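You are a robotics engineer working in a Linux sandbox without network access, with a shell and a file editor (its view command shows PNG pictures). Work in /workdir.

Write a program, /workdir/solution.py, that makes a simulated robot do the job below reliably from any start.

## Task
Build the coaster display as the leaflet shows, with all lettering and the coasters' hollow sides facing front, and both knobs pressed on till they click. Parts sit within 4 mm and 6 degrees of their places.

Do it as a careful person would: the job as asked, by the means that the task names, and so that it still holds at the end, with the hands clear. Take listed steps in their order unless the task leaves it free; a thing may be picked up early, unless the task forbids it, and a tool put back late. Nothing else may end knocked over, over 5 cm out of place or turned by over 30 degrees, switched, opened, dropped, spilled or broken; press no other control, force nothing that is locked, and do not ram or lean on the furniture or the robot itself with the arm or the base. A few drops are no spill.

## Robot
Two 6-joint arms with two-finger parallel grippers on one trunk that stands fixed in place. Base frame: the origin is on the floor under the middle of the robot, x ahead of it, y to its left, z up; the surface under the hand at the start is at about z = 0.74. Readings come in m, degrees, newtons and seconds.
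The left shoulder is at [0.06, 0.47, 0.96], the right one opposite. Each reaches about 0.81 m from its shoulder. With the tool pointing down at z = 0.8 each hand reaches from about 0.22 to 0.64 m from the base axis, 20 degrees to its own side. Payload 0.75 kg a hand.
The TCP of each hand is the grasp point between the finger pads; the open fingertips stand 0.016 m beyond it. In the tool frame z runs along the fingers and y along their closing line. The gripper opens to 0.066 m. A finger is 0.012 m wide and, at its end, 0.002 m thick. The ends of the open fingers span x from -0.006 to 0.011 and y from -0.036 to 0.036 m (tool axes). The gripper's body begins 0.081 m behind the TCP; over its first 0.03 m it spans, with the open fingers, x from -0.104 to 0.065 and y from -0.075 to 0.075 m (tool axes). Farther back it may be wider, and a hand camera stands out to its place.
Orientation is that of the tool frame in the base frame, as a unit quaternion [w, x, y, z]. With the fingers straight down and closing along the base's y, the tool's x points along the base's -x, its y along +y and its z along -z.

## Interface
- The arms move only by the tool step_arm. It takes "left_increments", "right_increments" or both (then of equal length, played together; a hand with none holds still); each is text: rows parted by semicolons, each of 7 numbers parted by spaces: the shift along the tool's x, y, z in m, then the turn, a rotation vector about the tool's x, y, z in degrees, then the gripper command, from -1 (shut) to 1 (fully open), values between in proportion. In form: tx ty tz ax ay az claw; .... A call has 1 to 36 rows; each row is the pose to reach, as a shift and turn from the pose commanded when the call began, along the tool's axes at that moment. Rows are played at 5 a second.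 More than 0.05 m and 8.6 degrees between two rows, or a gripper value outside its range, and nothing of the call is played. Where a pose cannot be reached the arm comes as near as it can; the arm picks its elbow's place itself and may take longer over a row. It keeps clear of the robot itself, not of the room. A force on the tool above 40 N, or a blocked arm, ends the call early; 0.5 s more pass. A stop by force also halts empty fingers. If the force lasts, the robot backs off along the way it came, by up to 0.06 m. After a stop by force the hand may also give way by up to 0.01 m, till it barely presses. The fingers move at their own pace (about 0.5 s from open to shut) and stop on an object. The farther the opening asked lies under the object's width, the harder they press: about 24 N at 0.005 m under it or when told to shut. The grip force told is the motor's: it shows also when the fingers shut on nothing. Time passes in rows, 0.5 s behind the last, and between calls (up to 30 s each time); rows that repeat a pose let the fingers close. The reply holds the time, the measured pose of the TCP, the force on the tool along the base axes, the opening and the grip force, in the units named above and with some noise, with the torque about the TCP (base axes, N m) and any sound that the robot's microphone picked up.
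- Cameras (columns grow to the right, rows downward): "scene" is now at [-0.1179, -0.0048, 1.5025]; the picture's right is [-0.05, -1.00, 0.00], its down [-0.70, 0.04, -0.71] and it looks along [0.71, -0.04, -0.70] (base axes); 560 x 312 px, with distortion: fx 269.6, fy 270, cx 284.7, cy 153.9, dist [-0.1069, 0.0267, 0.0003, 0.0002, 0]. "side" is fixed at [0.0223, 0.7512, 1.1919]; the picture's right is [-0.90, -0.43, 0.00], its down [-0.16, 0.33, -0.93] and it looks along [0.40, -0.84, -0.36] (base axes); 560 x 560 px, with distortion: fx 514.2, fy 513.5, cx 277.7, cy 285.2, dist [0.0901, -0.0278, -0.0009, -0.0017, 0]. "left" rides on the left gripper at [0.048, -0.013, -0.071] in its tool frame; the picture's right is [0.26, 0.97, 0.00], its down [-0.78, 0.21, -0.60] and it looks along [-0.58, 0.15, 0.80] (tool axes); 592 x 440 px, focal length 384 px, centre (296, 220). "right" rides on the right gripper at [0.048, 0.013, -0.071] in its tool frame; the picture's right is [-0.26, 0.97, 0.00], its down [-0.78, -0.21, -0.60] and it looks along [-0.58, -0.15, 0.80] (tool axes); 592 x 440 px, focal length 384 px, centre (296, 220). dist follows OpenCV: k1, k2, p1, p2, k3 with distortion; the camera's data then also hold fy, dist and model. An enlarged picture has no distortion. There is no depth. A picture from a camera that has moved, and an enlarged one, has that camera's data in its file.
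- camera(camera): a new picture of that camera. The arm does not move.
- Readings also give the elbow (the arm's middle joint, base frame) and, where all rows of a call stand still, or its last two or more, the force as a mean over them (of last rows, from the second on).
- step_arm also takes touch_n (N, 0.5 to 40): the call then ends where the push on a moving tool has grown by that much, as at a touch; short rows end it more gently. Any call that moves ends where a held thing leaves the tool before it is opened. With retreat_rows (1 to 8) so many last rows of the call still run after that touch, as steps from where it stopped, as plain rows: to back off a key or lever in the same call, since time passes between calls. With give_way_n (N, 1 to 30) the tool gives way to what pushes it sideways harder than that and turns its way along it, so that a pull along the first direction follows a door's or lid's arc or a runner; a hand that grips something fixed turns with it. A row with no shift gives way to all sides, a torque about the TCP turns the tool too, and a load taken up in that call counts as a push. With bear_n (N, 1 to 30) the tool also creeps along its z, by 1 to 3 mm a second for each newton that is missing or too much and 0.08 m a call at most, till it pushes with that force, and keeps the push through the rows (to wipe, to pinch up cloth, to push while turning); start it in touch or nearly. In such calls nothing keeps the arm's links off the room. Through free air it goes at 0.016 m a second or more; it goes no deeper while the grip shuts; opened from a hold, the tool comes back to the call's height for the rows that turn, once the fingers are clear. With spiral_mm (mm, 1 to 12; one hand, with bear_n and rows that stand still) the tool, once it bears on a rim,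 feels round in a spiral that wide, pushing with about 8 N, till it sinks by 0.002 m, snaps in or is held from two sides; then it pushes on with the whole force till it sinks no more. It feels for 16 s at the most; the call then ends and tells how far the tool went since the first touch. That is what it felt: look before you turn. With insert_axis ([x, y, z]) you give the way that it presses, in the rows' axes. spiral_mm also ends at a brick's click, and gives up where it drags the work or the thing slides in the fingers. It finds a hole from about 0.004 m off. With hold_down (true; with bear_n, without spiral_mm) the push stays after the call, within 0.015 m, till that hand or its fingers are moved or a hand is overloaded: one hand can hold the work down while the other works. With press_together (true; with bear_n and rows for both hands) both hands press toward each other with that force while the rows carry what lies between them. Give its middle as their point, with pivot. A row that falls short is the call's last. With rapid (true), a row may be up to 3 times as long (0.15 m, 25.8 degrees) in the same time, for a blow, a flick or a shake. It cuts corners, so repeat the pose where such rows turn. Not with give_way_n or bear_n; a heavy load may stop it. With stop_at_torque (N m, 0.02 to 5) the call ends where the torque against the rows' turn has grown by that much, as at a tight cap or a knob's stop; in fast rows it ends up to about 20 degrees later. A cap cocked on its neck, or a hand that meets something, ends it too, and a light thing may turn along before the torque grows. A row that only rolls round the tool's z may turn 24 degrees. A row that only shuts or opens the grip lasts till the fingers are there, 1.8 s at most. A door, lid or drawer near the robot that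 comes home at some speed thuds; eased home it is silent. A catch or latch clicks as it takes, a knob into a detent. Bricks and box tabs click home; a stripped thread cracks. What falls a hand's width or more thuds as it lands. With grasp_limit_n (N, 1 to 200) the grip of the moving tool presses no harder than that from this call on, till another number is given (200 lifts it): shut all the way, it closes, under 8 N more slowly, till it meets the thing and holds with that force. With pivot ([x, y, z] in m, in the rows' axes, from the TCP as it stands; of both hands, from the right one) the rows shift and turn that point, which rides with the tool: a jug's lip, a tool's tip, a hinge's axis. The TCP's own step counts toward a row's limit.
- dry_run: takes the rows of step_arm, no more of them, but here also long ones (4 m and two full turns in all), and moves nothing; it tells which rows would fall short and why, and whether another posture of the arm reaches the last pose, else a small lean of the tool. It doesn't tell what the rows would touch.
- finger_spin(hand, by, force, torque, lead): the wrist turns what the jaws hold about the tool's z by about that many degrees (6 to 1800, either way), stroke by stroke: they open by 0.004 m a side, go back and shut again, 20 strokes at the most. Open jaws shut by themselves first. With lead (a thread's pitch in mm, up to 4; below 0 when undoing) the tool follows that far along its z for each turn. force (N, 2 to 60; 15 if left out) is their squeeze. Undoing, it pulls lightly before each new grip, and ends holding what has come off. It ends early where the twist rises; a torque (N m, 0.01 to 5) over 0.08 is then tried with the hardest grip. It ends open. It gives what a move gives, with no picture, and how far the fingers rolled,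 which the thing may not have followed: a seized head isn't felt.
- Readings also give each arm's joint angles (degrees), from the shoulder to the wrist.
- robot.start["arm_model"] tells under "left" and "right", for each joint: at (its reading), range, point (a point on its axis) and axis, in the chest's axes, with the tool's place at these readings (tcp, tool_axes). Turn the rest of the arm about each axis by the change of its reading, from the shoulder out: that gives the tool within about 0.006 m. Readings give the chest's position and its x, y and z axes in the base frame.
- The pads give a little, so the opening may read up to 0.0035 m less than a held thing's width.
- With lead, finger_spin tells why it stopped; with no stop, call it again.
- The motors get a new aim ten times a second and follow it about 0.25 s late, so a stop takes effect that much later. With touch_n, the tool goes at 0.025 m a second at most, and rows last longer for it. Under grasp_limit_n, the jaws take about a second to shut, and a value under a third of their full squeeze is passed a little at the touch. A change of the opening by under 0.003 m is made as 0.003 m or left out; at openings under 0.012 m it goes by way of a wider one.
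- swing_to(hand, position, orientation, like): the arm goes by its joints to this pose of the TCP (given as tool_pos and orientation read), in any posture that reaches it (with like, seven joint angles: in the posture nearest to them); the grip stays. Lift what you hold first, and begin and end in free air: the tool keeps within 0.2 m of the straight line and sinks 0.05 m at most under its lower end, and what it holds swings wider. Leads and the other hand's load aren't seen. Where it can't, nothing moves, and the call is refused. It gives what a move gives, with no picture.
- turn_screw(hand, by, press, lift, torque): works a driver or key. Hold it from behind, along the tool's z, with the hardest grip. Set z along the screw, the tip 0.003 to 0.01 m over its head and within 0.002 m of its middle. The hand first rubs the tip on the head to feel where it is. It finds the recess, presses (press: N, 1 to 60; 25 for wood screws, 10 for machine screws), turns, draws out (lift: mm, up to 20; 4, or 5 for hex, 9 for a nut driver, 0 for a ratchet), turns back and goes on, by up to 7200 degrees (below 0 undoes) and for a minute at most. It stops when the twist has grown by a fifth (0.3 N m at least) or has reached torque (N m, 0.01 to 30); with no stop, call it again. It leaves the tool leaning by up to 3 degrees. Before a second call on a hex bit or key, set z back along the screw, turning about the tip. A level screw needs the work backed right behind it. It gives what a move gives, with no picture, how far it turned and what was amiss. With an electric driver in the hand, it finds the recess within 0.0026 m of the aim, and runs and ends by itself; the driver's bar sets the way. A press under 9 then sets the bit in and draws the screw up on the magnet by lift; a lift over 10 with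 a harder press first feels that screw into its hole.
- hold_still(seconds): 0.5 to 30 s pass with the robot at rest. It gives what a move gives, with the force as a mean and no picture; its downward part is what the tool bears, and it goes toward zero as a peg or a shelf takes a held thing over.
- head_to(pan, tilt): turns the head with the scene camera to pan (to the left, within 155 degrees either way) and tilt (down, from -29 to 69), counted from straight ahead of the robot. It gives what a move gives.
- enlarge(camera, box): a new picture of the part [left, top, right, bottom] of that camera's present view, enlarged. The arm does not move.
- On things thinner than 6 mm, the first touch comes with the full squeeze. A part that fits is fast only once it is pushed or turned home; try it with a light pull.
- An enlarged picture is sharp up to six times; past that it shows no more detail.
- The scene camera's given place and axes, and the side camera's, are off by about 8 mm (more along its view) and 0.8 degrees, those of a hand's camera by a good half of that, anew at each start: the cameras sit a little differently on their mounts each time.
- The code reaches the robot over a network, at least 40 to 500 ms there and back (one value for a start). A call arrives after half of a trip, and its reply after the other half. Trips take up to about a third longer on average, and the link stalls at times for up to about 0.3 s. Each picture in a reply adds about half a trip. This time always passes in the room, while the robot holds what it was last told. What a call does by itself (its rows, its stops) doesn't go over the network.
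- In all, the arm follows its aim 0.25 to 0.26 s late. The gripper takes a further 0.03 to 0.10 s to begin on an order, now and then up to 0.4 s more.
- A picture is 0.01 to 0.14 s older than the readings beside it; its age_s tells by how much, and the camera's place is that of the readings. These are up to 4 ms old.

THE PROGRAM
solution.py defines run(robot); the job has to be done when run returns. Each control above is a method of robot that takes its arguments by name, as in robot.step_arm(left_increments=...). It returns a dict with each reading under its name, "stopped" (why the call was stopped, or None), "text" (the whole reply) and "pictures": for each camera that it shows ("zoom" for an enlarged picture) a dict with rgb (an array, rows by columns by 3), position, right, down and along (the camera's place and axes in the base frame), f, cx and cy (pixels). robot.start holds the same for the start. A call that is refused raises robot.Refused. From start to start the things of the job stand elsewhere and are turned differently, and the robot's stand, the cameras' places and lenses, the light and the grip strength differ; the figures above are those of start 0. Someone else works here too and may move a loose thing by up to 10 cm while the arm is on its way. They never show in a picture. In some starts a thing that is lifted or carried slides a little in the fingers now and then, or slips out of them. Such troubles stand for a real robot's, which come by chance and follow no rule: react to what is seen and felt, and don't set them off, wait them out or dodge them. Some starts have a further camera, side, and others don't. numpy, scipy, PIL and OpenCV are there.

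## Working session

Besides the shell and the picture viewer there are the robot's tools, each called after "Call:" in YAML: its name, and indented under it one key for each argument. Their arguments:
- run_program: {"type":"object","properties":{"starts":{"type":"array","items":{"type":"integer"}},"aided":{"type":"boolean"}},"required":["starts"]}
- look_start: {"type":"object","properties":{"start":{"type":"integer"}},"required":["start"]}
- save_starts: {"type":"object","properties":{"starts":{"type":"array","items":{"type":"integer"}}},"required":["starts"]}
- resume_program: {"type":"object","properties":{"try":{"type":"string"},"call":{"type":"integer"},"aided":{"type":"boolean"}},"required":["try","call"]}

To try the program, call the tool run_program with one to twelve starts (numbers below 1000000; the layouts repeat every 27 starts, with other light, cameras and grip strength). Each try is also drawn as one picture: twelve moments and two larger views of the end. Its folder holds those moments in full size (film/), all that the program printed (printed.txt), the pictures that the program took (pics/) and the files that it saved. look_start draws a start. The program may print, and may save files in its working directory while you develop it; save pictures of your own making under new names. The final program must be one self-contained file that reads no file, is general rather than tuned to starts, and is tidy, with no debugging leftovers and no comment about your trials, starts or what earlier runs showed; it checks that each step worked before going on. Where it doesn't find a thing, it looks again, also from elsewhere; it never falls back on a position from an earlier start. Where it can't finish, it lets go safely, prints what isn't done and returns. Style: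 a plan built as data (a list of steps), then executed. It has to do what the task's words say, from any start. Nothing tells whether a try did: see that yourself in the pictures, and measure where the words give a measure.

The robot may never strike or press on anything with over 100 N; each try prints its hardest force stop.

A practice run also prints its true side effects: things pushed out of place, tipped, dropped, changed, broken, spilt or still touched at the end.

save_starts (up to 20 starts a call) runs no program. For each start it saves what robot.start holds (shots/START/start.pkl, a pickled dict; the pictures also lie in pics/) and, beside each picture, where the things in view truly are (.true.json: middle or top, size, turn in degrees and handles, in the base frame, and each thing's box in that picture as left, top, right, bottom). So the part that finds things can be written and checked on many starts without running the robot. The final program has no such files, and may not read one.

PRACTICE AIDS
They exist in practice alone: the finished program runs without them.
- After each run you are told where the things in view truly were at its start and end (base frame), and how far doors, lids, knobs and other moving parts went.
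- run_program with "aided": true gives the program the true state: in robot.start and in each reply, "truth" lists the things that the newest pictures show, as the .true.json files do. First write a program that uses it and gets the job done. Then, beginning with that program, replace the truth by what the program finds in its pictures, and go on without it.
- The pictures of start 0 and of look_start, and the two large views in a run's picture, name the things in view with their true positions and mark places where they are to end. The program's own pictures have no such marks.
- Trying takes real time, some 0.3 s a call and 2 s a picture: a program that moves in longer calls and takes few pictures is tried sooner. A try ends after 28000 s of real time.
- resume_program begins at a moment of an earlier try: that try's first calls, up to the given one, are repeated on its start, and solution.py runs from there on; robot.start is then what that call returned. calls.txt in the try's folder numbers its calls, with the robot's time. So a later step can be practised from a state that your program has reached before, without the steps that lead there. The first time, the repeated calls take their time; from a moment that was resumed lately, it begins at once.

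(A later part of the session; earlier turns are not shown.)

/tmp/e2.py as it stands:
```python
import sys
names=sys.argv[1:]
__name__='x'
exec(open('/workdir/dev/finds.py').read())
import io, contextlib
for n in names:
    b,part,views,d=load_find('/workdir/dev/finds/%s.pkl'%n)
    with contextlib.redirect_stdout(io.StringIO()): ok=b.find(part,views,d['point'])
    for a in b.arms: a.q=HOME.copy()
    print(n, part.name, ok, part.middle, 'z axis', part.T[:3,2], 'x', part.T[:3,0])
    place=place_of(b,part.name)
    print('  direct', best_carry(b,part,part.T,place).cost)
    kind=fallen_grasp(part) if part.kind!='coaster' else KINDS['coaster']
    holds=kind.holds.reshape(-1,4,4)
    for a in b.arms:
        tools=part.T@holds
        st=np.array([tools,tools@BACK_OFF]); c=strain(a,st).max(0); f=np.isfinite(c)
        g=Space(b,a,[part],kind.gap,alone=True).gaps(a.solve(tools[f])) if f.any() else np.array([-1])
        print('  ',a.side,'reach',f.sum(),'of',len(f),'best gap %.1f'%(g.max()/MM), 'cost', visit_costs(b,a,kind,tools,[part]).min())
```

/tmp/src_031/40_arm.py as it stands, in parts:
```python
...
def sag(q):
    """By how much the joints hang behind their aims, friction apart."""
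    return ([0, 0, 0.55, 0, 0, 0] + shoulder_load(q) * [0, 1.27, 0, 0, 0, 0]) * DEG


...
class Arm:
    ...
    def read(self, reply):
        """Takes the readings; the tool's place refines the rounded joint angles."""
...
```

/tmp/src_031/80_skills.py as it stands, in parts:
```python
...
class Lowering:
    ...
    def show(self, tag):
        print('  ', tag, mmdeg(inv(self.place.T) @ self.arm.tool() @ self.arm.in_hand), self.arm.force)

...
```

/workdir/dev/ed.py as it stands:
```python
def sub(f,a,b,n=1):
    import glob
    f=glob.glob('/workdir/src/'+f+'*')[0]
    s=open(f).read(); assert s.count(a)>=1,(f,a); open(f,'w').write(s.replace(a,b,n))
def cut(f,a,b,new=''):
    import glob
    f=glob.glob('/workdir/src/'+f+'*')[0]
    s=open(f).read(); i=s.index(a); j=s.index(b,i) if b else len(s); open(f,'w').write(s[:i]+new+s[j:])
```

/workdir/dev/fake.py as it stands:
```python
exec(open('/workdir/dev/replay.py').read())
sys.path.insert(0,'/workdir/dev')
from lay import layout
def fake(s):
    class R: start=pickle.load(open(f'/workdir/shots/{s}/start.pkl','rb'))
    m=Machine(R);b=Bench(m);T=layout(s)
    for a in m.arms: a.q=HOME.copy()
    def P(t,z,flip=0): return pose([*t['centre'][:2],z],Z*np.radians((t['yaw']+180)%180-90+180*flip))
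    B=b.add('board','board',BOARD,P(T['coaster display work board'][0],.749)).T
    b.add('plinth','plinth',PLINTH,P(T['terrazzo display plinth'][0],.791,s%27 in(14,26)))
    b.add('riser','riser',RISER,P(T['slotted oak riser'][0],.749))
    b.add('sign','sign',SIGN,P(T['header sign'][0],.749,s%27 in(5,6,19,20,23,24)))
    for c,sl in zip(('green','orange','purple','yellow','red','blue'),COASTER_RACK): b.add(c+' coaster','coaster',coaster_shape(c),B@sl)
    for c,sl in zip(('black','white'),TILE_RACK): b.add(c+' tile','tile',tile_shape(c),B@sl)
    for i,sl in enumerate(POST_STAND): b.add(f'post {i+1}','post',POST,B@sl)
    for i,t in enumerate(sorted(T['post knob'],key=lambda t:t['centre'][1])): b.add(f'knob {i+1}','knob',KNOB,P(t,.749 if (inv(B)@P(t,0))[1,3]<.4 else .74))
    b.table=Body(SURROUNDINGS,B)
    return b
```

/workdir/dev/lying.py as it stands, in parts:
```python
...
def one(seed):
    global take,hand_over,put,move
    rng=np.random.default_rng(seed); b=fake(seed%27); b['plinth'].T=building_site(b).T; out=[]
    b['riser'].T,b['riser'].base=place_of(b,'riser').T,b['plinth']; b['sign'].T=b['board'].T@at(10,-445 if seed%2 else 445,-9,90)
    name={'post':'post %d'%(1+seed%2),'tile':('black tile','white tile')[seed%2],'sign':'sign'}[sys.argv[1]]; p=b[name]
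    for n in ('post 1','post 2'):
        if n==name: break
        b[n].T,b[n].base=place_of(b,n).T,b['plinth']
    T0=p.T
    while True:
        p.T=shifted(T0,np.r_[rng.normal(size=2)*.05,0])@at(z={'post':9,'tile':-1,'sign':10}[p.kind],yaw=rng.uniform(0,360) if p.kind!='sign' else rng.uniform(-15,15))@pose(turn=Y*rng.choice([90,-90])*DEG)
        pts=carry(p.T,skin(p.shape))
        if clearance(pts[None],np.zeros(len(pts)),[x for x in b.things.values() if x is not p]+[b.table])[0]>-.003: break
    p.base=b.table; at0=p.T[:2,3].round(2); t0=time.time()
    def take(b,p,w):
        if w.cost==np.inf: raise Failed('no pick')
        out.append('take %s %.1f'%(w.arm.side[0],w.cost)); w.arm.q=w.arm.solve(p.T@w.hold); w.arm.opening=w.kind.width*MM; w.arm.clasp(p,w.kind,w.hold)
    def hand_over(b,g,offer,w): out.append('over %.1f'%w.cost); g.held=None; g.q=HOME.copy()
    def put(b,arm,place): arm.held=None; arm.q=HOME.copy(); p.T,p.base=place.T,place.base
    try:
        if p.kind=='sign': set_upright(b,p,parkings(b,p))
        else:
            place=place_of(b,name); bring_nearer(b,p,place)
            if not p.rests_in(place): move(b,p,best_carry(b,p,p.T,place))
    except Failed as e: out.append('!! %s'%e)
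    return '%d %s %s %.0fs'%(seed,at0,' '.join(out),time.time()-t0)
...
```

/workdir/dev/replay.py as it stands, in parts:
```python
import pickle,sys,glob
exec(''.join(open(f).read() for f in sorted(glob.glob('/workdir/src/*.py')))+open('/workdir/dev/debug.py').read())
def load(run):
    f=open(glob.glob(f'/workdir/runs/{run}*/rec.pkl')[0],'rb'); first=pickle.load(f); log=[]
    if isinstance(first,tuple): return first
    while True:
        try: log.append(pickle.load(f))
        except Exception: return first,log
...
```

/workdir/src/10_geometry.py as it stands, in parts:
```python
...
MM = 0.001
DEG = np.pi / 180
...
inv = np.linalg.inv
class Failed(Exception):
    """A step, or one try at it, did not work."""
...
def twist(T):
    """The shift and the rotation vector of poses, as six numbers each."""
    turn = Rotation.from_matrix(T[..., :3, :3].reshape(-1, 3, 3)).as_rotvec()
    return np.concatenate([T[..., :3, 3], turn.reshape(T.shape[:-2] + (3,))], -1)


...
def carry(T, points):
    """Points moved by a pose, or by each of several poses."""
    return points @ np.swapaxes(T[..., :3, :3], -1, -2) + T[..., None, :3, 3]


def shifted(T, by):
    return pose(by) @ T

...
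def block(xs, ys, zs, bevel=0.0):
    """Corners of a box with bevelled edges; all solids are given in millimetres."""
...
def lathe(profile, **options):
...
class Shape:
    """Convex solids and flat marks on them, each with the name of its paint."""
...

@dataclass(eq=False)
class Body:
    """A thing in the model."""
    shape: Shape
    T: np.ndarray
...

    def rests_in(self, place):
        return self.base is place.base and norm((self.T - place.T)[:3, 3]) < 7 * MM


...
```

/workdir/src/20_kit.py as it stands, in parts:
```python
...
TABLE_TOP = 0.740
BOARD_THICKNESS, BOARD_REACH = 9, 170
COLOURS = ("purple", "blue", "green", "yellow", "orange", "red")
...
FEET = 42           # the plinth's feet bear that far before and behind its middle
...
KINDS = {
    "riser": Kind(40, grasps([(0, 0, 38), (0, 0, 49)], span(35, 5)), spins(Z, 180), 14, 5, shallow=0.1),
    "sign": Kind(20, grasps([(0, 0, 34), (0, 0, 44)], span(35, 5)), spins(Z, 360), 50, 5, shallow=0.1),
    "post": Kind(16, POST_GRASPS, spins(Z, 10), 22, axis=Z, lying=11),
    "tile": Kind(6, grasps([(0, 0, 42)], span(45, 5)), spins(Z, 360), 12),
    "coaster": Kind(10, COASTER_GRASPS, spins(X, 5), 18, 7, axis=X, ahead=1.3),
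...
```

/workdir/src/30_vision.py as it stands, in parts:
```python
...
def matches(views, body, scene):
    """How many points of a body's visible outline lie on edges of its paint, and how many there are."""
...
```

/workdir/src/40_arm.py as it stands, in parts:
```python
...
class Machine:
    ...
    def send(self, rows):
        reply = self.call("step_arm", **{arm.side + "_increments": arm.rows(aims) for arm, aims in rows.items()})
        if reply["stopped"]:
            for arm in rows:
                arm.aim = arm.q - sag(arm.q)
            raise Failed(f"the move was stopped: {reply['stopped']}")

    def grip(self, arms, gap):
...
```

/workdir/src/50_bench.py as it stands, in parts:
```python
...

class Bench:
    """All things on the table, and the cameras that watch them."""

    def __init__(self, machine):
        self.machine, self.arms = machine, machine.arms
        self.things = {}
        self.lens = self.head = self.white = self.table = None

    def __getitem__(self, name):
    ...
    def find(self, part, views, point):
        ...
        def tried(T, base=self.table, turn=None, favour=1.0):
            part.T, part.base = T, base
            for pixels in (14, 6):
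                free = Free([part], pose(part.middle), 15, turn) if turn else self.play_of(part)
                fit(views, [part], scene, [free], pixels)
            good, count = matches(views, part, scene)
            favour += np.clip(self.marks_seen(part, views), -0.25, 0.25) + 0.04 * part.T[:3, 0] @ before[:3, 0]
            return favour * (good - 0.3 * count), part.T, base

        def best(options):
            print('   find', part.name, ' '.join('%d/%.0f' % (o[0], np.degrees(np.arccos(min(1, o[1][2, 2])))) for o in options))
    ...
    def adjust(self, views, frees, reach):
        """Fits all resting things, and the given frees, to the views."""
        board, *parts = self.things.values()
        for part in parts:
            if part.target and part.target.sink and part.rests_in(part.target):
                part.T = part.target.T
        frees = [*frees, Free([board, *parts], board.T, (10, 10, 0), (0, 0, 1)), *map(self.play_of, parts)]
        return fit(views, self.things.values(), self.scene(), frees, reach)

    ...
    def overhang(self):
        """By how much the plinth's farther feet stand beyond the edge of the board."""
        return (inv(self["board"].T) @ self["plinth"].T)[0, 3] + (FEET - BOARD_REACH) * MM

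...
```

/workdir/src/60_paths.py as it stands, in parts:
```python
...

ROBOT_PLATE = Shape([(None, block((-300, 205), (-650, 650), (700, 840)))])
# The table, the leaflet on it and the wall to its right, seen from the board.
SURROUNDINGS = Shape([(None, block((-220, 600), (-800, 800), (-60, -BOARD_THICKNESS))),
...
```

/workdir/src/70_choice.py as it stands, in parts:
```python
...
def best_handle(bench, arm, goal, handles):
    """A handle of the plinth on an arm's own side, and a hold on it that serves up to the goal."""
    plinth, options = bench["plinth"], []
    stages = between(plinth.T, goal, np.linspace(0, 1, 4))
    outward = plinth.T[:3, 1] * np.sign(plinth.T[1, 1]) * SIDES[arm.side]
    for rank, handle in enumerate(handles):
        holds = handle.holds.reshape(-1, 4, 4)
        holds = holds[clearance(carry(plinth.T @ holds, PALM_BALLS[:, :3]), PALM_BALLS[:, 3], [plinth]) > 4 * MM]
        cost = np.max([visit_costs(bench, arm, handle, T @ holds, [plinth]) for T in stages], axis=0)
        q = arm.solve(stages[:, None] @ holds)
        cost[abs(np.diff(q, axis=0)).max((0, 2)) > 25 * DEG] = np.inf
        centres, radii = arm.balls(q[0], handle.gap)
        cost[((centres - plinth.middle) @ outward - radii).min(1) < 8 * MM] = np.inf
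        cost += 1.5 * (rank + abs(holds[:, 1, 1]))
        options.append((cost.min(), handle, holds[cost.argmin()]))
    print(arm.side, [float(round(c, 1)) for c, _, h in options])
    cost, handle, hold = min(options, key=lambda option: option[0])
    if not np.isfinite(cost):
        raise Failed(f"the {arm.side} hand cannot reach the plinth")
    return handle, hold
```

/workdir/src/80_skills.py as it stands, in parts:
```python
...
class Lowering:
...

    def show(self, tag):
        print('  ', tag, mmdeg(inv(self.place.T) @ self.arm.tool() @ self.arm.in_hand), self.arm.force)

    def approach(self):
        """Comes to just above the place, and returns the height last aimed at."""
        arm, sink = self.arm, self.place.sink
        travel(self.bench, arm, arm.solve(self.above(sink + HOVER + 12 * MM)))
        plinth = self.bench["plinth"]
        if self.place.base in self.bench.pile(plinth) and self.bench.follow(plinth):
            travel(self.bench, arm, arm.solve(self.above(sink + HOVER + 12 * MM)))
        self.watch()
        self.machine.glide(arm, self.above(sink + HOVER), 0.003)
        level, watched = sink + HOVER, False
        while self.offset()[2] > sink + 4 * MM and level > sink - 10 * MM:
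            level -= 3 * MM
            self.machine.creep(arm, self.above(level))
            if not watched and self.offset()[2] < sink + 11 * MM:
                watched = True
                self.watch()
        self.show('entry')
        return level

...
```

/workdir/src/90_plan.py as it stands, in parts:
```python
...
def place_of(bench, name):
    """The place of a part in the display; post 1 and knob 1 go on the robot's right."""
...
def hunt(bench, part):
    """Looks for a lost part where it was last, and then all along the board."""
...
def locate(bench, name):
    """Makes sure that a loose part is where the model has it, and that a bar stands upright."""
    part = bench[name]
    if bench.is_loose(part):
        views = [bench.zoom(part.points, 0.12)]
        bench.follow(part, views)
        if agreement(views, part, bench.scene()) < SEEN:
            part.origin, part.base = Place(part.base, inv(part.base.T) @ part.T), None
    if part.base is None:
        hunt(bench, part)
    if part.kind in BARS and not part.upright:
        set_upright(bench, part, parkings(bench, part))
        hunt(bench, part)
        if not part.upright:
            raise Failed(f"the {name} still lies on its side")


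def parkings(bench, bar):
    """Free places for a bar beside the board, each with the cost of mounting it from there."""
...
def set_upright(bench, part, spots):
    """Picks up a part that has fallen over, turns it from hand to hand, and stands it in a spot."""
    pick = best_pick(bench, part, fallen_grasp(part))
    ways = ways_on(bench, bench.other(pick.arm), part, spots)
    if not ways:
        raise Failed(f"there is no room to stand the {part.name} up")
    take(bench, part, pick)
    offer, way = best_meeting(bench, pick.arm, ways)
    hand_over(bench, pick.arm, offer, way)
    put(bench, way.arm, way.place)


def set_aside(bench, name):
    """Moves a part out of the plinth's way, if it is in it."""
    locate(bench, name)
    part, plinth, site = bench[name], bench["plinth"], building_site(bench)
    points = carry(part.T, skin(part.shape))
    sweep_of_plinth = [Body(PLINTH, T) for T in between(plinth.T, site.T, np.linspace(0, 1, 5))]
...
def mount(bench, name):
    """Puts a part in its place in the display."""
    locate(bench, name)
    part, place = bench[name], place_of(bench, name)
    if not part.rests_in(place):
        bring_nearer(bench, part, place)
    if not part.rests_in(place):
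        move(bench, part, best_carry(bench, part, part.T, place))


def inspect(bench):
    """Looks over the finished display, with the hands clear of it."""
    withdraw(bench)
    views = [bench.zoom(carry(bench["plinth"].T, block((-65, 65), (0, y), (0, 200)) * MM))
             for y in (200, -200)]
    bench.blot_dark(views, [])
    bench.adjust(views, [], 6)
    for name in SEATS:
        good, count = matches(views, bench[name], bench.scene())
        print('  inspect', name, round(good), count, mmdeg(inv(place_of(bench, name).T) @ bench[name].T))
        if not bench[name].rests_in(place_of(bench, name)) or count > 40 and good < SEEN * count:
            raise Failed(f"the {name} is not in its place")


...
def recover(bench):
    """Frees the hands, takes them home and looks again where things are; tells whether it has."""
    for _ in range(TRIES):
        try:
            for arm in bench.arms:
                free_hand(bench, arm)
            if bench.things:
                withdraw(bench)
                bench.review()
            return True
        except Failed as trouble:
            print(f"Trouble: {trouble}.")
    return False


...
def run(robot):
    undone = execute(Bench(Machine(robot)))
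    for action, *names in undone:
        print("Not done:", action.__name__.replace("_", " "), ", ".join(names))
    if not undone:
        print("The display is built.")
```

```bash
cd /workdir; for d in runs/032_*; do for f in $d/find*.pkl; do cp $f dev/finds/$(basename $d)_$(basename $f | sed s/find//); done; done; sed -n '/TEST drop of black tile/,/TEST drop of white/p' runs/032_start161/log.txt | grep -vE '^   (-?[0-9]+|follow) ' | cut -c1-170 | head -50; echo; sed -n '/TEST drop of white tile/,/was refused/p' runs/032_start83/log.txt | grep -vE '^   (-?[0-9]+|follow) ' | cut -c1-170; echo;  grep -B12 'does not get to' runs/032_start134/log.txt | cut -c1-170
```

```text
Trouble: TEST drop of black tile 7/44. 487
   find black tile 109/91 35/71 78/90 43/107 35/70 79/91 109/89 63/88 78/90 43/107 63/88 77/90
   find black tile 109/91 53/83 109/89 57/91 77/90 41/91 80/89 39/82 3/0 -24/2
   found 157.1906 159 0.0 [498.77 181.57 751.1   66.47 -72.82  67.81]
   truth 4 no board [([0.498, 0.18, 0.752], 178.0, 90)]
Trouble: no hand can move the black tile. 516
black tile left 14.83 531
   look 38 black tile 0.69 part [ 1.12  1.16  0.19  0.31 -0.08  0.46] arm [1.33 0.2  0.28]
  grip 0.0488 [-0.62 -0.93 -0.67  0.38 -0.02  0.04]
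   look 39 black tile 0.78 part [ 0.27 -1.36  0.05 -0.21  1.    0.03] arm [0.26 0.23 0.64]
  meeting 120 -0.27694934582323383
   look 40 black tile 0.69 part [ 0.59  0.19 -0.18  0.36 -0.49 -1.15] arm [0.38 0.69 0.58]
   look 41 black tile 0.92 part [-0.6  -0.23  1.27 -0.21  2.42 -0.69] arm [ 0.83 -0.64  0.68]
  grip 0.005 [ 1.16  2.17 -0.14 -0.21  0.22 -0.11]
   look 42 black tile 0.55 part [ 1.49  1.97  2.2  -0.66  0.1   0.98] arm [ 0.24 -0.75 -0.06]
   look 43 black tile 0.94 part [ 0.22 -0.31  1.29  0.44  0.27 -0.52] arm [-0.45  1.02 -1.01]
   look 44 black tile 0.94 part [-0.04  0.94  0.6   0.48 -0.01  0.3 ] arm [ 0.06 -0.98  0.9 ]
   entry [ 0.28  0.15 15.14  0.02 -0.1   0.17] [ 0.1 -0.3  1.7]
   look 45 black tile 0.97 part [ 0.21  0.92  0.16 -0.09 -0.18 -0.09] arm [-0.05 -0.69  0.45]
   seen [-0.66  0.13  1.44 -0.26 -0.   -0.1 ] [-1.6 -2.4  7.8]
   look 46 black tile 0.87 part [-0.49  0.12  0.11  0.   -1.03 -0.07] arm [ 0.86 -0.88  0.12]
  left 0.86944973 [-0.56  0.06  0.1   0.   -1.03 -0.07]
white tile left 2.20 595
   look 47 white tile 0.94 part [-0.74  0.24 -0.16 -0.    0.81 -0.39] arm [0.58 0.03 1.46]
  grip 0.0047 [-0.35 -0.13  0.61  0.04  0.06  0.  ]
   look 48 white tile 0.97 part [ 0.96 -0.87 -0.31 -0.43 -0.51  0.1 ] arm [0.52 0.25 0.08]
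Trouble: TEST drop of white tile 2/42. 614

Trouble: TEST drop of white tile 2/24. 501
   find white tile 67/162 67/162 56/70 34/122 67/162 67/162 83/18 83/18 42/121 43/119 55/72 83/18
   find white tile 110/18 44/72 67/162 48/108 83/18 51/108 83/162 55/72 45/0 29/2
   found 122.37949 123 1.2055799129362033 [300.61 278.22 760.5  -18.05   0.33  -0.92]
   truth 3 no board [([0.285, 0.298, 0.78], -90.0, 17)]
white tile left 0.10 532
   look 41 white tile 0.97 part [ 0.    0.33  0.11  0.05 -0.07  0.8 ] arm [-0.67 -1.04 -0.89]
Trouble: step_arm was refused: row 1 steps farther than a row can; nothing moved. 541

   15 [-1.2  -4.11 13.48  0.09  0.02  0.12] [-2.3 -1.9  0. ]
   12 [-1.18 -3.91 12.99  0.13 -0.01  0.1 ] [-0.4 -2.5  0.6]
   9 [-1.76 -3.74 10.64  0.1   0.09  0.11] [-0.2  0.  -0.1]
   6 [-1.54 -2.7   8.12  0.09 -0.03  0.05] [0.2 0.3 1.1]
   -1 [-1.54  0.44  0.55 -0.11  0.17  0.36] [-0.9 -1.1  0.2]
   -4 [-2.48 -0.33  0.03 -0.34  0.33  0.01] [2.4 1.1 6.4]
   look 53 green coaster 0.74 part [ 0.86  0.21  0.27  0.06 -0.02 -0.03] arm [-0.79 -0.01  0.02]
   seen [-1.51 -0.08  0.3  -0.27  0.33 -0.05] [2.4 1.1 6.4]
   look 54 green coaster 0.89 part [-1.48 -1.23 -0.47  0.   -0.13  0.06] arm [-1.26 -0.06  0.22]
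  left 0.89006525 [-1.49 -1.24 -0.47  0.   -0.15  0.13]
blue coaster right 1.71 730
   look 55 blue coaster 0.97 part [-1.95  0.07  0.25  0.   -0.08 -0.54] arm [-1.03 -0.59  0.2 ]
Trouble: the right hand does not get to the blue coaster. 739
```

```bash
cd /workdir; grep -E 'truth [0-9]' runs/032_start134/log.txt runs/032_start111/log.txt | cut -c1-200; ls runs/032_start161/*.jpg
```

```text
runs/032_start134/log.txt:   truth 1 no board [([0.369, -0.077, 0.759], -94.0, 90)]
runs/032_start134/log.txt:   truth 2 no board [([0.531, -0.56, 0.76], -179.0, 0)]
runs/032_start134/log.txt:   truth 3 no board [([0.531, -0.56, 0.76], -179.0, 0)]
runs/032_start134/log.txt:   truth 4 no board [([0.455, 0.231, 0.777], -63.0, 78), ([0.387, -0.206, 0.871], -156.0, 0)]
runs/032_start134/log.txt:   truth 5 no board [([0.491, 0.231, 0.752], -20.0, 90)]
runs/032_start134/log.txt:   truth 6 no board [([0.491, 0.231, 0.752], -20.0, 90)]
runs/032_start134/log.txt:   truth 7 no board [([0.372, 0.25, 0.778], -89.0, 12)]
runs/032_start111/log.txt:   truth 1 no board [([0.435, -0.049, 0.771], -83.0, 0)]
runs/032_start111/log.txt:   truth 2 no board [([0.569, 0.344, 0.852], -89.0, 0), ([0.645, 0.057, 0.755], -28.0, 86)]
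runs/032_start161/find01.jpg
runs/032_start161/find02.jpg
runs/032_start161/find03.jpg
runs/032_start161/find04.jpg
runs/032_start161/find05.jpg
runs/032_start161/find06.jpg
runs/032_start161/find07.jpg
runs/032_start161/find08.jpg
runs/032_start161/find09.jpg
runs/032_start161/find10.jpg
runs/032_start161/find11.jpg
runs/032_start161/find12.jpg
runs/032_start161/find13.jpg
runs/032_start161/find14.jpg
runs/032_start161/find15.jpg
runs/032_start161/find16.jpg
```

```bash
cd /workdir; cat > /tmp/e5.py <<'E'
exec(open('/workdir/dev/replay.py').read())
for run,a,b in (('032_start83',532,543),('032_start134',731,740)):
  s,log=load(run)
  for i in range(a,b):
    n,k,r=log[i]
    side='left' if '83' in run else 'right'
    rows=k.get(side+'_increments','')
    print(i,n,len(rows.split(';')),np.array(rows.split(';')[-1].split(),float)*[1e3,1e3,1e3,1,1,1,1] if rows else '', r.get(side+'_joint angles'), r.get(side+'_wrist_force'), r.get('stopped'))
E
python /tmp/e5.py
```

```text
532 step_arm 4 [ 0.    0.    0.    0.   -0.    0.   -0.27] [18.0, -7.1, 0.0, 111.6, 4.7, 68.5, 174.9] [-2.2, 0.4, -1.4] None
533 step_arm 36 [ -54.12 -151.29  227.46   20.1    25.67 -101.03   -0.27] [17.7, -7.1, 0.0, 111.6, 4.7, 68.5, 175.1] [-0.6, -0.1, 0.1] None
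534 step_arm 4 [-20.31  13.34  18.5    1.19   1.62   9.8   -0.27] [20.3, -10.0, 0.0, 118.9, 3.6, 62.1, 169.2] [3.6, -0.1, 0.6] None
535 camera 1  None None None
536 enlarge 1  None None None
537 step_arm 36 [-59.57  37.67  14.51   5.76  -7.12  13.02  -0.27] [32.9, -15.7, 0.0, 128.5, -5.6, 64.4, 173.0] [3.5, -2.2, 0.3] None
538 step_arm 36 [-33.28  48.86   9.72  -2.93  -5.62  11.7   -0.27] [42.1, -17.5, 0.0, 133.2, -3.9, 68.0, 170.2] [2.9, -0.8, 0.4] None
539 step_arm 36 [-6.73 50.48 10.35 -7.03 -0.64 12.37 -0.27] [48.6, -18.0, 0.0, 136.0, 3.7, 67.7, 161.2] [0.9, -0.3, 2.2] None
540 step_arm 10 [ 2.78 11.12  3.52 -1.86  0.67  3.41 -0.27] [49.8, -17.9, 0.0, 136.7, 5.7, 66.8, 158.4] [1.1, -0.2, 0.3] None
541 step_arm 36 [118.28 104.06 -76.36 -20.35  30.73  14.17  -0.27] [56.7, -16.7, 0.0, 128.6, 42.0, 56.9, 135.5] [-1.7, 3.3, -1.1] None
542 step_arm 36 [ 67.76 138.49 -69.85 -25.86  14.02  25.91  -0.27] [61.4, -19.4, 0.0, 117.2, 65.0, 75.3, 113.9] [1.2, 0.2, -2.0] None
731 step_arm 15 [-402.69  250.44 -215.66  -10.15   -1.12    0.09   -0.27] [-4.4, 57.3, 0.0, 37.0, 33.7, 85.8, 84.5] [-8.4, -0.2, -0.1] None
732 camera 1  None None None
733 enlarge 1  None None None
734 step_arm 8 [12.82 -0.9  12.35 -1.24  0.58 -0.97 -0.27] [-2.9, 56.4, 0.0, 41.1, 34.1, 82.1, 83.3] [6.7, -0.6, 0.1] None
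735 step_arm 4 [-9.11 -0.4   4.9  -0.1   0.2   1.38 -0.27] [-3.2, 56.4, 0.0, 43.1, 34.7, 80.8, 82.8] [8.8, 0.4, -0.9] None
736 step_arm 4 [-0.52  0.53  4.89 -0.03 -0.06 -0.07 -0.27] [-2.9, 56.4, 0.0, 43.2, 34.8, 80.3, 82.8] [-4.4, 0.0, -0.9] None
737 step_arm 4 [-1.14  0.31  5.77  0.04 -0.07 -0.   -0.27] [-2.7, 56.4, 0.0, 42.7, 34.7, 80.0, 82.9] [-8.7, 0.5, 0.0] None
738 step_arm 4 [-2.21 -0.52  7.52  0.22 -0.04  0.18 -0.27] [-2.3, 56.5, 0.0, 43.1, 34.7, 78.8, 82.8] [-0.2, 0.3, 1.0] None
739 step_arm 4 [ 5.19  2.86 -7.04 -0.94 -0.23 -0.79 -0.27] [-2.3, 56.6, 0.0, 43.0, 34.6, 79.2, 82.8] [-3.8, -0.1, -0.3] None
```

```bash
cd /workdir; sed -i "s/(('032_start83',532,543),('032_start134',731,740))/(('032_start83',498,533),)/" /tmp/e5.py; python /tmp/e5.py | grep -v -E 'camera|enlarge'; python - <<'E'
import pickle
s=pickle.load(open('/workdir/shots/2/start.pkl','rb'))
print([j['range'] for j in s['arm_model']['left']['joints']] if 'joints' in s['arm_model']['left'] else s['arm_model']['left'])
E
```

```text
499 step_arm 8 [  29.22    2.52 -109.42   -1.7     0.65    1.28   -0.46] [29.4, -11.7, 0.0, 128.3, 13.4, 60.3, 117.0] [0.2, 1.1, -3.7] None
500 step_arm 4 [-0.  0.  0.  0. -0.  0. -1.] [29.4, -11.8, 0.0, 128.2, 13.4, 60.5, 117.0] [-2.1, 0.6, -1.0] None
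501 step_arm 4 [-2.71  1.94  4.12 -0.62 -0.22 -0.2  -1.  ] [29.4, -11.8, 0.0, 128.2, 13.3, 60.4, 117.0] [-0.4, 0.0, 0.3] None
502 step_arm 4 [ 0.    0.   -0.    0.   -0.   -0.   -0.58] [29.4, -11.8, 0.0, 128.2, 13.3, 60.4, 117.0] [1.3, -0.2, 0.1] None
503 step_arm 8 [  1.82  -1.26 -49.26   0.55   0.28  -0.01  -0.58] [27.8, -15.6, 0.0, 122.8, 12.4, 70.1, 117.4] [0.0, -0.4, -3.0] None
504 swing_to 1  [27.8, -15.7, 0.0, 122.8, 12.4, 70.0, 117.5] [1.3, 0.6, 1.0] None
505 step_arm 18 [-138.85   28.78 -144.81   -7.03  -12.17   93.2    -0.58] [0.2, -31.1, 0.0, 112.8, 0.1, 98.8, 0.4] [0.1, -0.2, -1.8] None
506 step_arm 1  [0.2, -31.1, 0.0, 112.6, 0.0, 98.9, 0.3] [-1.1, -0.3, -3.5] None
518 step_arm 4 [0. 0. 0. 0. 0. 0. 1.] [0.1, -31.2, 0.0, 112.3, 0.0, 98.9, 0.3] [0.3, -0.3, 0.1] None
519 step_arm 9 [ 14.11 -61.69  86.63  13.98  13.77  49.01   1.  ] [8.9, -21.1, 0.0, 122.4, 9.0, 94.4, -40.6] [0.7, 0.5, 2.0] None
521 step_arm 21 [  52.73    3.31    6.24   57.    -40.37 -115.63    1.  ] [-62.4, -46.1, 0.0, 150.4, 44.7, 99.2, 22.3] [1.5, 1.0, 0.5] None
523 step_arm 36 [ 43.16  40.11  72.62  52.61 -25.43 -95.75   1.  ] [-21.9, -43.4, 0.0, 150.2, 22.9, 94.6, 0.9] [-1.4, -7.3, 2.8] None
524 step_arm 4 [-13.38  31.66 -22.99 -11.94   4.46  16.37   1.  ] [-21.8, -43.3, 0.0, 150.2, 22.8, 94.7, 0.4] [-1.2, -7.9, 0.3] None
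526 step_arm 36 [  55.58  -88.49    7.61   82.93  -30.25 -121.13    1.  ] [50.9, -62.5, 0.0, 160.9, -18.5, 34.5, 174.8] [0.1, 2.7, -0.1] None
527 step_arm 23 [-238.34 -148.88   73.3   -18.88   74.89  116.83    1.  ] [-33.2, -62.2, 0.0, 163.5, 51.3, 79.0, 43.8] [-1.0, -1.9, 0.7] None
529 step_arm 36 [-103.63 -201.06  120.61  -47.08   84.87   72.32    1.  ] [18.4, -7.2, 0.0, 111.9, 4.7, 68.4, 174.9] [-3.8, 1.0, -1.5] None
530 step_arm 15 [ -29.76 -102.7  -115.44  -48.47   -5.26   71.07    1.  ] [18.1, -7.1, 0.0, 111.8, 4.7, 68.5, 174.9] [-2.0, -0.2, -1.4] None
532 step_arm 4 [ 0.    0.    0.    0.   -0.    0.   -0.27] [18.0, -7.1, 0.0, 111.6, 4.7, 68.5, 174.9] [-2.2, 0.4, -1.4] None
{'at': [52.03, 17.66, 0.0, 70.07, 0.04, 93.66, 51.83], 'range': [[-175.0, 175.0], [-104.0, 70.0], [0.0, 0.0], [2.0, 178.0], [-175.0, 175.0], [-105.0, 126.0], [-175.0, 175.0]], 'point': [[0.06, 0.47, -0.048], [0.06, 0.47, 0.0], [0.06, 0.47, 0.0], [0.1509, 0.3535, 0.2678], [0.2739, 0.196, 0.2757], [0.3353, 0.1172, 0.2796], [0.3337, 0.1191, 0.1749]], 'axis': [[0.0, 0.0, -1.0], [0.7883, 0.6152, 0.0], [0.0, 0.0, 0.0], [0.7883, 0.6152, 0.0], [-0.6147, 0.7877, -0.0395], [0.7884, 0.6152, -0.0007], [0.0155, -0.0187, 0.9997]], 'slides': [False, False, False, False, False, False, False], 'tcp': [0.3323, 0.1209, 0.08], 'tool_axes': [[-0.9999, 0.0026, 0.0147], [0.0029, 0.9998, 0.0187], [-0.0147, 0.0187, -0.9997]]}
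```

```bash
cd /workdir; cat > /tmp/e5.py <<'E'
exec(open('/workdir/dev/replay.py').read())
s,log=load('032_start83')
for i in (521,523,524,526):
    print(i, log[i][2]['text'][:420].replace('\n',' | '), [k for k in log[i][2] if not k.startswith(('left','right'))]); print()
import collections
C=collections.Counter()
for d in sorted(glob.glob('/workdir/runs/0[23][0-9]_*')):
    run=d.split('/')[-1]
    if run<'024' or not os.path.exists(d+'/rec.pkl'): continue
    s,log=load(run+'/')if 0 else load(run)
    for i,(n,k,r) in enumerate(log):
        if n=='step_arm' and ('short' in r['text'] or 'not reach' in r['text']): print(run,i,[l[:150] for l in r['text'].split('\n') if 'short' in l or 'reach' in l][:1])
E
timeout 550 python /tmp/e5.py | cut -c1-600 | head -60
```

```text
521 t: 916.0 | left_tool_pos: [0.206, 0.4504, 1.009] | left_orientation: [-0.046, -0.623, 0.658, -0.421] | left_wrist_force: [1.5, 1.0, 0.5] | left_moment: [0.04, 0.01, 0.02] | left_opening: 0.0659 | left_grasp_force: 0.1 | left_joint angles: [-62.4, -46.1, 0.0, 150.4, 44.7, 99.2, 22.3] | left_elbow: [-0.0211, 0.3151, 1.2111] | right_tool_pos: [0.2518, -0.4693, 1.0953] | right_orientation: [0.003, -0.002, 1.0, -0.002] | right_wrist_force: [0. ['stopped', 'text', 't', 'chest position', 'chest axes', 'head pan, tilt', 'truth', 'pictures']

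523 t: 919.0 | left_tool_pos: [0.1406, 0.419, 0.9612] | left_orientation: [-0.143, -0.211, 0.94, -0.227] | left_wrist_force: [-1.4, -7.3, 2.8] | left_moment: [-0.11, -0.01, 0.3] | left_opening: 0.0649 | left_grasp_force: 0.0 | left_joint angles: [-21.9, -43.4, 0.0, 150.2, 22.9, 94.6, 0.9] | left_elbow: [-0.091, 0.4091, 1.2189] | left hand out of reach, approached as far as the arm can: row 10 (row 10: the arm would meet the robot's body;  ['stopped', 'text', 't', 'chest position', 'chest axes', 'head pan, tilt', 'truth', 'pictures']

524 t: 920.0 | left_tool_pos: [0.1404, 0.419, 0.9612] | left_orientation: [-0.143, -0.206, 0.941, -0.227] | left_wrist_force: [-1.2, -7.9, 0.3] | left_moment: [-0.16, -0.04, 0.31] | left_opening: 0.0647 | left_grasp_force: 0.0 | left_joint angles: [-21.8, -43.3, 0.0, 150.2, 22.8, 94.7, 0.4] | left_elbow: [-0.0911, 0.4099, 1.219] | left hand out of reach, approached as far as the arm can: row 1 (row 1: the arm would meet the robot's body;  ['stopped', 'text', 't', 'chest position', 'chest axes', 'head pan, tilt', 'truth', 'pictures']

526 t: 924.1 | left_tool_pos: [0.2174, 0.3333, 0.9774] | left_orientation: [0.028, 0.759, -0.5, 0.417] | left_wrist_force: [0.1, 2.7, -0.1] | left_moment: [0.12, -0.11, -0.12] | left_opening: 0.0659 | left_grasp_force: 0.0 | left_joint angles: [50.9, -62.5, 0.0, 160.9, -18.5, 34.5, 174.8] | left_elbow: [-0.091, 0.655, 1.151] | left hand out of reach, approached as far as the arm can: row 14 (row 14: joint 6 at its end (1 is at the shoulde ['stopped', 'text', 't', 'chest position', 'chest axes', 'head pan, tilt', 'truth', 'pictures']

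032_start83 523 ["left hand out of reach, approached as far as the arm can: row 10 (row 10: the arm would meet the robot's body; short by 0.004 m and 4.0 degrees)"]
032_start83 524 ["left hand out of reach, approached as far as the arm can: row 1 (row 1: the arm would meet the robot's body; short by 0.012 m and 6.0 degrees)"]
032_start83 526 ['left hand out of reach, approached as far as the arm can: row 14 (row 14: joint 6 at its end (1 is at the shoulder); short by 0.005 m and 7.0 degrees)']
032_start83 527 ["left hand out of reach, approached as far as the arm can: row 4 (row 4: the arm would meet the robot's body; short by 0.008 m and 3.0 degrees)"]
032_start83 529 ['left hand out of reach, approached as far as the arm can: row 12 (row 12: joint 6 at its end (1 is at the shoulder); short by 0.003 m and 2.0 degrees)']
032_start83 530 ['left hand out of reach, approached as far as the arm can: row 1 (row 1: joint 6 at its end (1 is at the shoulder); short by 0.002 m and 4.0 degrees)']
032_start83 533 ['left hand out of reach, approached as far as the arm can: row 1 (row 1: joint 6 at its end (1 is at the shoulder); short by 0.007 m and 6.0 degrees)']
```

```bash
cd /workdir; export OMP_NUM_THREADS=1 OPENBLAS_NUM_THREADS=1; timeout 280 python dev/feas.py > /tmp/feas_a.txt 2>&1; python - <<'E'
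exec(open('dev/ed.py').read())
sub('40','''        if reply["stopped"]:
            for arm in rows:
                arm.aim = arm.q - sag(arm.q)
            raise Failed(f"the move was stopped: {reply['stopped']}")
''','''        astray = "out of reach" in reply["text"] or any(abs(arm.aim - arm.q).max() > 12 * DEG for arm in rows)
        if reply["stopped"] or astray:
            for arm in rows:
                arm.aim = arm.q - sag(arm.q)
            raise Failed(f"a move ended early: {reply['stopped'] or 'the arm did not follow'}")
''')
sub('60','''ROBOT_PLATE = Shape([(None, block((-300, 205), (-650, 650), (700, 840)))])
''','''ROBOT = Shape([(None, block((-300, 205), (-650, 650), (700, 840)))]
              + [(None, lathe([(70, 840), (70, 1030)], x=60, y=y, sides=8)) for y in (470, -470)])
''')
sub('60','ROBOT_PLATE','ROBOT')
cut('10','''
    def rests_in''','''

@dataclass
class Place''')
sub('50','part.rests_in(part.target)','rests_in(part, part.target)')
sub('90','part.rests_in(place)','rests_in(part, place)',9)
sub('90','bench[name].rests_in(place_of(bench, name))','rests_in(bench[name], place_of(bench, name))')
sub('50','''class Bench:''','''def rests_in(part, place):
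    """Whether the model has a part in a place, the right way round."""
    off = abs(twist(inv(place.T @ KINDS[part.kind].turns) @ part.T))
    return part.base is place.base and (off < np.repeat([7 * MM, 15 * DEG], 3)).all(1).any()


class Bench:''')
sub('90','''        set_upright(bench, part, parkings(bench, part))
        hunt(bench, part)
        if not part.upright:
            raise Failed(f"the {name} still lies on its side")
''','''        set_upright(bench, part, parkings(bench, part))
''')
sub('90','''    put(bench, way.arm, way.place)


def set_aside''','''    put(bench, way.arm, way.place)
    if part.kind != "post":
        hunt(bench, part)
    if not part.upright:
        raise Failed(f"the {part.name} is not the right way up yet")


def set_aside''')
E
sed -i 's/p.rests_in(place)/rests_in(p,place)/' dev/lying.py;  timeout 280 python dev/feas.py > /tmp/feas_b.txt 2>&1; wc -l /tmp/feas_?.txt; diff /tmp/feas_a.txt /tmp/feas_b.txt | cut -c1-260 | head -20
```

```text
  27 /tmp/feas_a.txt
  27 /tmp/feas_b.txt
  54 total
```

```bash
cd /workdir; export OMP_NUM_THREADS=1 OPENBLAS_NUM_THREADS=1; python - <<'E'
exec(open('dev/ed.py').read())
sub('50','''        good, count = matches(views, part, scene)
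        print('   found',''','''        good, count = matches(views, part, scene)
        local = carry(inv(self["board"].T), part.points) / MM
        floor = np.where((abs(local[:, :2]) < BOARD_REACH).all(1), 0, -BOARD_THICKNESS)
        part.T = shifted(part.T, Z * MM * max(0, *(floor - local[:, 2])))
        print('   found',''')
sub('20','BOARD_THICKNESS, BOARD_REACH = 9, 170','BOARD_THICKNESS, BOARD_REACH = 9, (170, 400)')
sub('50','(FEET - BOARD_REACH)','(FEET - BOARD_REACH[0])')
E
sed -i 's/ok=b.find/ok=b.find/' /tmp/e2.py; python /tmp/e2.py 032_start134_06 032_start161_04 032_start111_02 031_start111_01 031_start110_06 031_start161_03
```

```text
032_start134_06 black tile 0.70013094 [0.47 0.23 0.75] z axis [ 0.34  0.94 -0.02] x [ 0.   -0.02 -1.  ]
  direct inf
   left reach 14 of 14 best gap -4.3 cost inf
   right reach 0 of 14 best gap -1000.0 cost inf
032_start161_04 black tile 0.9886201 [0.5  0.16 0.75] z axis [-0.06 -1.   -0.01] x [-0.03 -0.01  1.  ]
  direct inf
   left reach 12 of 14 best gap 0.2 cost 8.496861395313402
   right reach 0 of 14 best gap -1000.0 cost inf
032_start111_02 post 1 0.9519373 [0.63 0.07 0.75] z axis [-0.4  -0.91  0.07] x [ 0.92 -0.4  -0.04]
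  direct inf
   left reach 59 of 3168 best gap -1.7 cost 17.55790190693891
   right reach 0 of 3168 best gap -1000.0 cost inf
031_start111_01 post 1 0.9749694 [ 0.5  -0.01  0.76] z axis [ 0.62 -0.78 -0.01] x [ 0.77  0.61 -0.18]
  direct 17.30594139726817
   left reach 398 of 3168 best gap -3.0 cost inf
   right reach 341 of 3168 best gap -1.7 cost 16.381190441768773
031_start110_06 black tile 0.79807335 [0.34 0.25 0.78] z axis [-0.    0.67 -0.74] x [ 1.   -0.03 -0.03]
  direct inf
   left reach 22 of 48 best gap 21.1 cost 0.01987310717200582
   right reach 0 of 48 best gap -1000.0 cost inf
031_start161_03 black tile 0.7111438 [0.44 0.17 0.77] z axis [ 1.    0.01 -0.02] x [-0.    0.87  0.5 ]
  direct inf
   left reach 14 of 48 best gap -9.6 cost inf
   right reach 0 of 48 best gap -1000.0 cost inf
```

```bash
cd /workdir; cp -r src /tmp/src_033; python - <<'E'
import glob,re
exec(open('dev/ed.py').read())
cut('80','    def show(self, tag):','    def approach')
for f in glob.glob('src/*.py'):
    out=[]
    for l in open(f):
        s=l.strip()
        if ('print(' in s and '"Trouble' not in s and '"Not done' not in s and 'display is built' not in s) or '.show(' in s or s.startswith('VERBOSE'):
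            print(f[4:6],s[:110]); continue
        out.append(l)
    open(f,'w').writelines(out)
E
awk 'length>110{print FILENAME": "FNR": "length}' src/*.py | wc -l; awk 'length>100' src/*.py | wc -l; python -m pyflakes --version; python -m pycodestyle --version; python -m black --version
```

```text
70 print('  meeting', len(options), min(o[0] for o in options))
70 print(arm.side, [float(round(c, 1)) for c, _, h in options])
80 print(part.name, way.arm.side, '%.2f' % way.cost, len(bench.machine.robot.log))
80 print('  grip', arm.opening, mmdeg(inv(part.T @ way.hold) @ arm.tool()))
80 self.show('entry')
80 self.show('%.0f' % (level / MM))
80 self.show('wiggle')
80 self.show('press %d' % force)
80 print('  left', seen, mmdeg(inv(place.T) @ part.T))
80 lowering.show('seen')
80 print('  grip', taker.opening, mmdeg(inv(part.T @ hold) @ taker.tool()))
80 print('  raise', force, tilt_of(plinth) / DEG, [(arm.force, arm.opening, (arm.tool() - level @ holds[arm])[:3,
80 print([arm.opening for arm in bench.arms])
80 print('   haul %.0f' % (left / MM), [(arm.force, round((arm.tool() - target @ holds[arm])[2, 3] / MM)) for arm
80 print('  slid', mmdeg(inv(goal) @ plinth.T), mmdeg(bench["board"].T))
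60 print('goal', goal.tolist(), end_gaps)
90 print('  inspect', name, round(good), count, mmdeg(inv(place_of(bench, name).T) @ bench[name].T))
50 VERBOSE = 0
50 print('  survey', {n: round(float(agreement(views, b, self.scene())), 2) for n, b in self.things.items()})
50 print('   follow', body.name, '%.2f %.2f' % (staying, moved), mmdeg(inv(before) @ body.T))
50 print('   moved', good, count, stayed)
50 print('   find', part.name, ' '.join('%d/%.0f' % (o[0], np.degrees(np.arccos(min(1, o[1][2, 2])))) for o in op
50 print('   found', good, count, self.marks_seen(part, views), mmdeg(part.T))
50 if part.T is not options[0][1]: print('slide', part.name, count, np.array([o[0] for o in options]), mmdeg(inv(
50 if VERBOSE: print('  marks %.2f %.2f %.2f' % (light / dark, facing, share))
9
57
python3.13: No module named pyflakes
python3.13: No module named pycodestyle
python3.13: No module named black
```

```bash
cd /workdir; awk 'length>100{print substr(FILENAME,5,2)":"FNR":"$0}' src/*.py; sed -n '/def find(self/,/def review/p' src/50_bench.py
```

```text
20:38:KNOB = Shape([("pink", lathe([(7.6, 0), (12.2, 5.3), (12.5, 16.2), (11, 21.1), (8.2, 24.6), (3.6, 27)]))])
20:104:    "riser": Kind(40, grasps([(0, 0, 38), (0, 0, 49)], span(35, 5)), spins(Z, 180), 14, 5, shallow=0.1),
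20:105:    "sign": Kind(20, grasps([(0, 0, 34), (0, 0, 44)], span(35, 5)), spins(Z, 360), 50, 5, shallow=0.1),
20:114:PRICE, MARGIN = (grid([-3], span(18, 1), heights) for heights in ((24, 26, 28, 30), (16, 17, 37, 38)))
20:116:    "sign": (-X, grid([-10], span(100, 1), range(14, 27, 2)), grid([-10], span(100, 1), (4, 5, 35, 36)), 1.45),
20:117:    "riser": (Z, grid((-15, -13, 13, 15), SLOT_SPAN, [45]), grid(span(4, 2), SLOT_SPAN, [45]), 1.25),
20:136:    holds = np.vstack([grasps([(0, 24 * side, 13)], np.array([-15, -25, -35]) * side) for side in (1, -1)])
20:137:    return Kind(np.ptp(carry(inv(frame), bar.shape.points)[:, 0]) / MM, frame @ holds, spins(Z, 360), 0, 7)
30:42:    """For each paint, how much each pixel looks like it, from 0 to 255; surroundings are so many px wide."""
30:43:    hue, saturation, value = cv2.split(cv2.cvtColor(cv2.GaussianBlur(image, (0, 0), 0.8), cv2.COLOR_RGB2HSV))
30:244:    """How many points of a body's visible outline lie on edges of its paint, and how many there are."""
30:262:    score = sum(line.contrast(motions @ line.body.T, width) for line in lines) + np.zeros(len(motions))
30:278:    return np.einsum("nc,nca->na", random.dirichlet([1, 1, 1], count), corners[faces]), hull.equations[faces, :3]
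30:287:        like = view.likeness(shape.paints[0], view.project(cells)[0].reshape(size[0], -1, 2)).ravel()
30:294:            sight = np.einsum("...a,...ab->...b", unit(poses[..., :3, 3] - view.T[:3, 3]), poses[..., :3, :3])
30:295:            total += map_coordinates(volume.reshape(size), places, order=1, cval=-1) * abs(sight @ normals.T)
40:14:MOST_LEAD = 6.8 * DEG                                                   # an arm that trails by more is blocked
40:64:                     np.arctan2(W[..., 1, 2], W[..., 0, 2]), np.arccos(np.clip(W[..., 2, 2], -1, 1)),
40:149:        self.in_hand = untwist(twist(self.in_hand @ self.hold) * [1, 0, 1, 0, 1, 0]) @ inv(self.hold)
40:209:        cost = np.maximum(cost, np.maximum(norm(steps[:, :3]) / pace, turn / min(7 * DEG, 4 * pace)))
40:240:                  orientation=quaternion.tolist(), like=np.insert(q * arm.signs / DEG, 2, 0).tolist())
40:251:        reply = self.call("step_arm", **{arm.side + "_increments": arm.rows(aims) for arm, aims in rows.items()})
40:252:        astray = "out of reach" in reply["text"] or any(abs(arm.aim - arm.q).max() > 12 * DEG for arm in rows)
50:56:        pixels = lens["f"] * rays * (1 + k1 * squared + k2 * squared ** 2) + [lens["cx"], lens["cy"]]
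50:107:            if clearance(np.array([[[*body.middle[:2], level - 3 * MM]]]), np.zeros(1), [body.base])[0] < 0:
50:140:                                             for body in self.things.values() if body.kind != "knob")
50:154:                if other is not body and paint and paint == body.shape.paints[0] and view.shows(points).any():
50:158:        """Looks for a loose thing around its place in the model; tells whether it has been moved."""
50:215:            favour += np.clip(self.marks_seen(part, views), -0.25, 0.25) + 0.04 * part.T[:3, 0] @ before[:3, 0]
50:223:        rolls = spins(Y, 90) if part.kind != "tile" else np.vstack([spins(X, 90), at(yaw=180) @ spins(X, 90)])
50:225:        options.append(tried(pose(T[:3, 3], Z * np.arctan2(-T[0, 1], T[1, 1])) @ inv(middle), turn=0.3, favour=1.15))
50:226:        options += [tried(place.T, place.base, favour=1.1) for place in (part.origin, part.target) if place]
50:228:        part.T = max(T @ KINDS[part.kind].turns, key=lambda T: T[2, 2] + 0.01 * T[:3, 0] @ before[:3, 0])
50:248:        frees = [*frees, Free([board, *parts], board.T, (10, 10, 0), (0, 0, 1)), *map(self.play_of, parts)]
50:260:        points = part.points if goal is None else np.vstack([part.points, carry(goal, part.shape.points)])
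50:341:                    scores[:, place] += [line.view.likeness(paint, pixels).sum() for paint in paints]
50:350:        """Above zero if a part's lettering or holes show where the model has them, below if they do not."""
50:358:            seen = [face[view.sees(face, part.shape.paints[0], self.things.values())] for face in faces]
60:52:            wanted = np.minimum(margin, (end_gaps - 0.3 * abs(end_gaps) - 1 * MM + 0.2 * away).min(1))
60:59:            outs = self.arm.solve(np.array([shifted(tool @ at(z=-back), Z * up * MM) for back, up in (
60:70:        for first, last in sorted(itertools.product(*trees), key=lambda two: length(two[0] + two[1][::-1])):
60:155:        frees = [Free([view], view.T, 5, 1) for view in views] + [Free(overview, overview[0].T, 5, 0.5)]
70:59:            ways.append(Carry(total.min(), arm, kind, holds.reshape(-1, 4, 4)[total.argmin()], place))
70:80:    ways = [(best_carry(bench, part, part.T, spot), onward) for spot, onward in spots if onward < np.inf]
70:88:    return cheapest(Carry(cost.min(), arm, kind, holds[cost.argmin()]) for arm, cost in costs.items())
70:102:    """Joint angles that offer the held part to the other hand, and that hand's best way on with it."""
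70:104:    tools = pose(random.uniform([0.38, -0.15, 1.0], [0.55, 0.15, 1.14], (40000, 3)), random_turns(random, 40000))
70:117:            if cost[best] < np.inf and around.gaps(q).min() > 10 * MM and abs(q[0] - q[1]).max() < 30 * DEG:
70:131:        holds = holds[clearance(carry(plinth.T @ holds, PALM_BALLS[:, :3]), PALM_BALLS[:, 3], [plinth]) > 4 * MM]
70:132:        cost = np.max([visit_costs(bench, arm, handle, T @ holds, [plinth]) for T in stages], axis=0)
80:48:    part.origin = Place(part.base, inv(part.base.T) @ part.T, kind.sink * MM * (not bench.is_loose(part)))
80:68:        cost = visit_costs(bench, arm, arm.kind, tool_for(arm, place.T @ arm.kind.turns), [self.part])
80:161:        lowering = Lowering(bench, arm, place, place.T[:3, :3] @ (probe - arm.kind.ahead * X) * MM - drift)
80:250:    aims = {arm: arm.solve(T @ hold) - sag(arm.q) + arm.yielding(forces[arm]) for arm, hold in holds.items()}
90:112:    if clearance(points[None], np.zeros(len(points)), sweep_of_plinth)[0] > (0.012 if part.kind == "knob" else 0.039):
90:128:        slide_plinth(bench, shifted(levelled(plinth), inward * (bench.overhang() + 35 * MM)), lifted=True)
90:151:        if fallen and max(9, best_pick(bench, part, fallen_grasp(part)).cost) < min(direct, detour.cost):
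    def find(self, part, views, point):
        """Seeks a lost part near a point, however it lies; returns how much of it the views show.

        Where the views leave it open, the part is taken to have turned as little as may be.
        """
        before, scene, middle = part.T, list(self.things.values()), pose(part.shape.middle)
        self.blot_alike(part, views)
        if part.kind == "tile":
            self.bring_out_tiles(views)
        limits = self["board"].T[:3, 3] + TABLE_SPACE
        box = np.clip(np.clip(point, *limits) + [[-0.22], [0.22]], *limits)

        def tried(T, base=self.table, turn=None, favour=1.0):
            part.T, part.base = T, base
            for pixels in (14, 6):
                free = Free([part], pose(part.middle), 15, turn) if turn else self.play_of(part)
                fit(views, [part], scene, [free], pixels)
            good, count = matches(views, part, scene)
            favour += np.clip(self.marks_seen(part, views), -0.25, 0.25) + 0.04 * part.T[:3, 0] @ before[:3, 0]
            return favour * (good - 0.3 * count), part.T, base

        def best(options):
            return max(options, key=lambda option: option[0])

        T = best([tried(T, turn=15) for T in likely_poses(views, part, scene, box)])[1] @ middle
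        T = T @ at(yaw=180 * (T[:3, 1] @ before[:3, 1] < 0))
        rolls = spins(Y, 90) if part.kind != "tile" else np.vstack([spins(X, 90), at(yaw=180) @ spins(X, 90)])
        options = [tried(T @ roll @ inv(middle), turn=6) for roll in rolls]
        options.append(tried(pose(T[:3, 3], Z * np.arctan2(-T[0, 1], T[1, 1])) @ inv(middle), turn=0.3, favour=1.15))
        options += [tried(place.T, place.base, favour=1.1) for place in (part.origin, part.target) if place]
        _, T, part.base = best(options)
        part.T = max(T @ KINDS[part.kind].turns, key=lambda T: T[2, 2] + 0.01 * T[:3, 0] @ before[:3, 0])
        good, count = matches(views, part, scene)
        local = carry(inv(self["board"].T), part.points) / MM
        floor = np.where((abs(local[:, :2]) < BOARD_REACH).all(1), 0, -BOARD_THICKNESS)
        part.T = shifted(part.T, Z * MM * max(0, *(floor - local[:, 2])))
        return good / max(count, 60, 1.5 * part.shape.radius / MM)

    def review(self):
```

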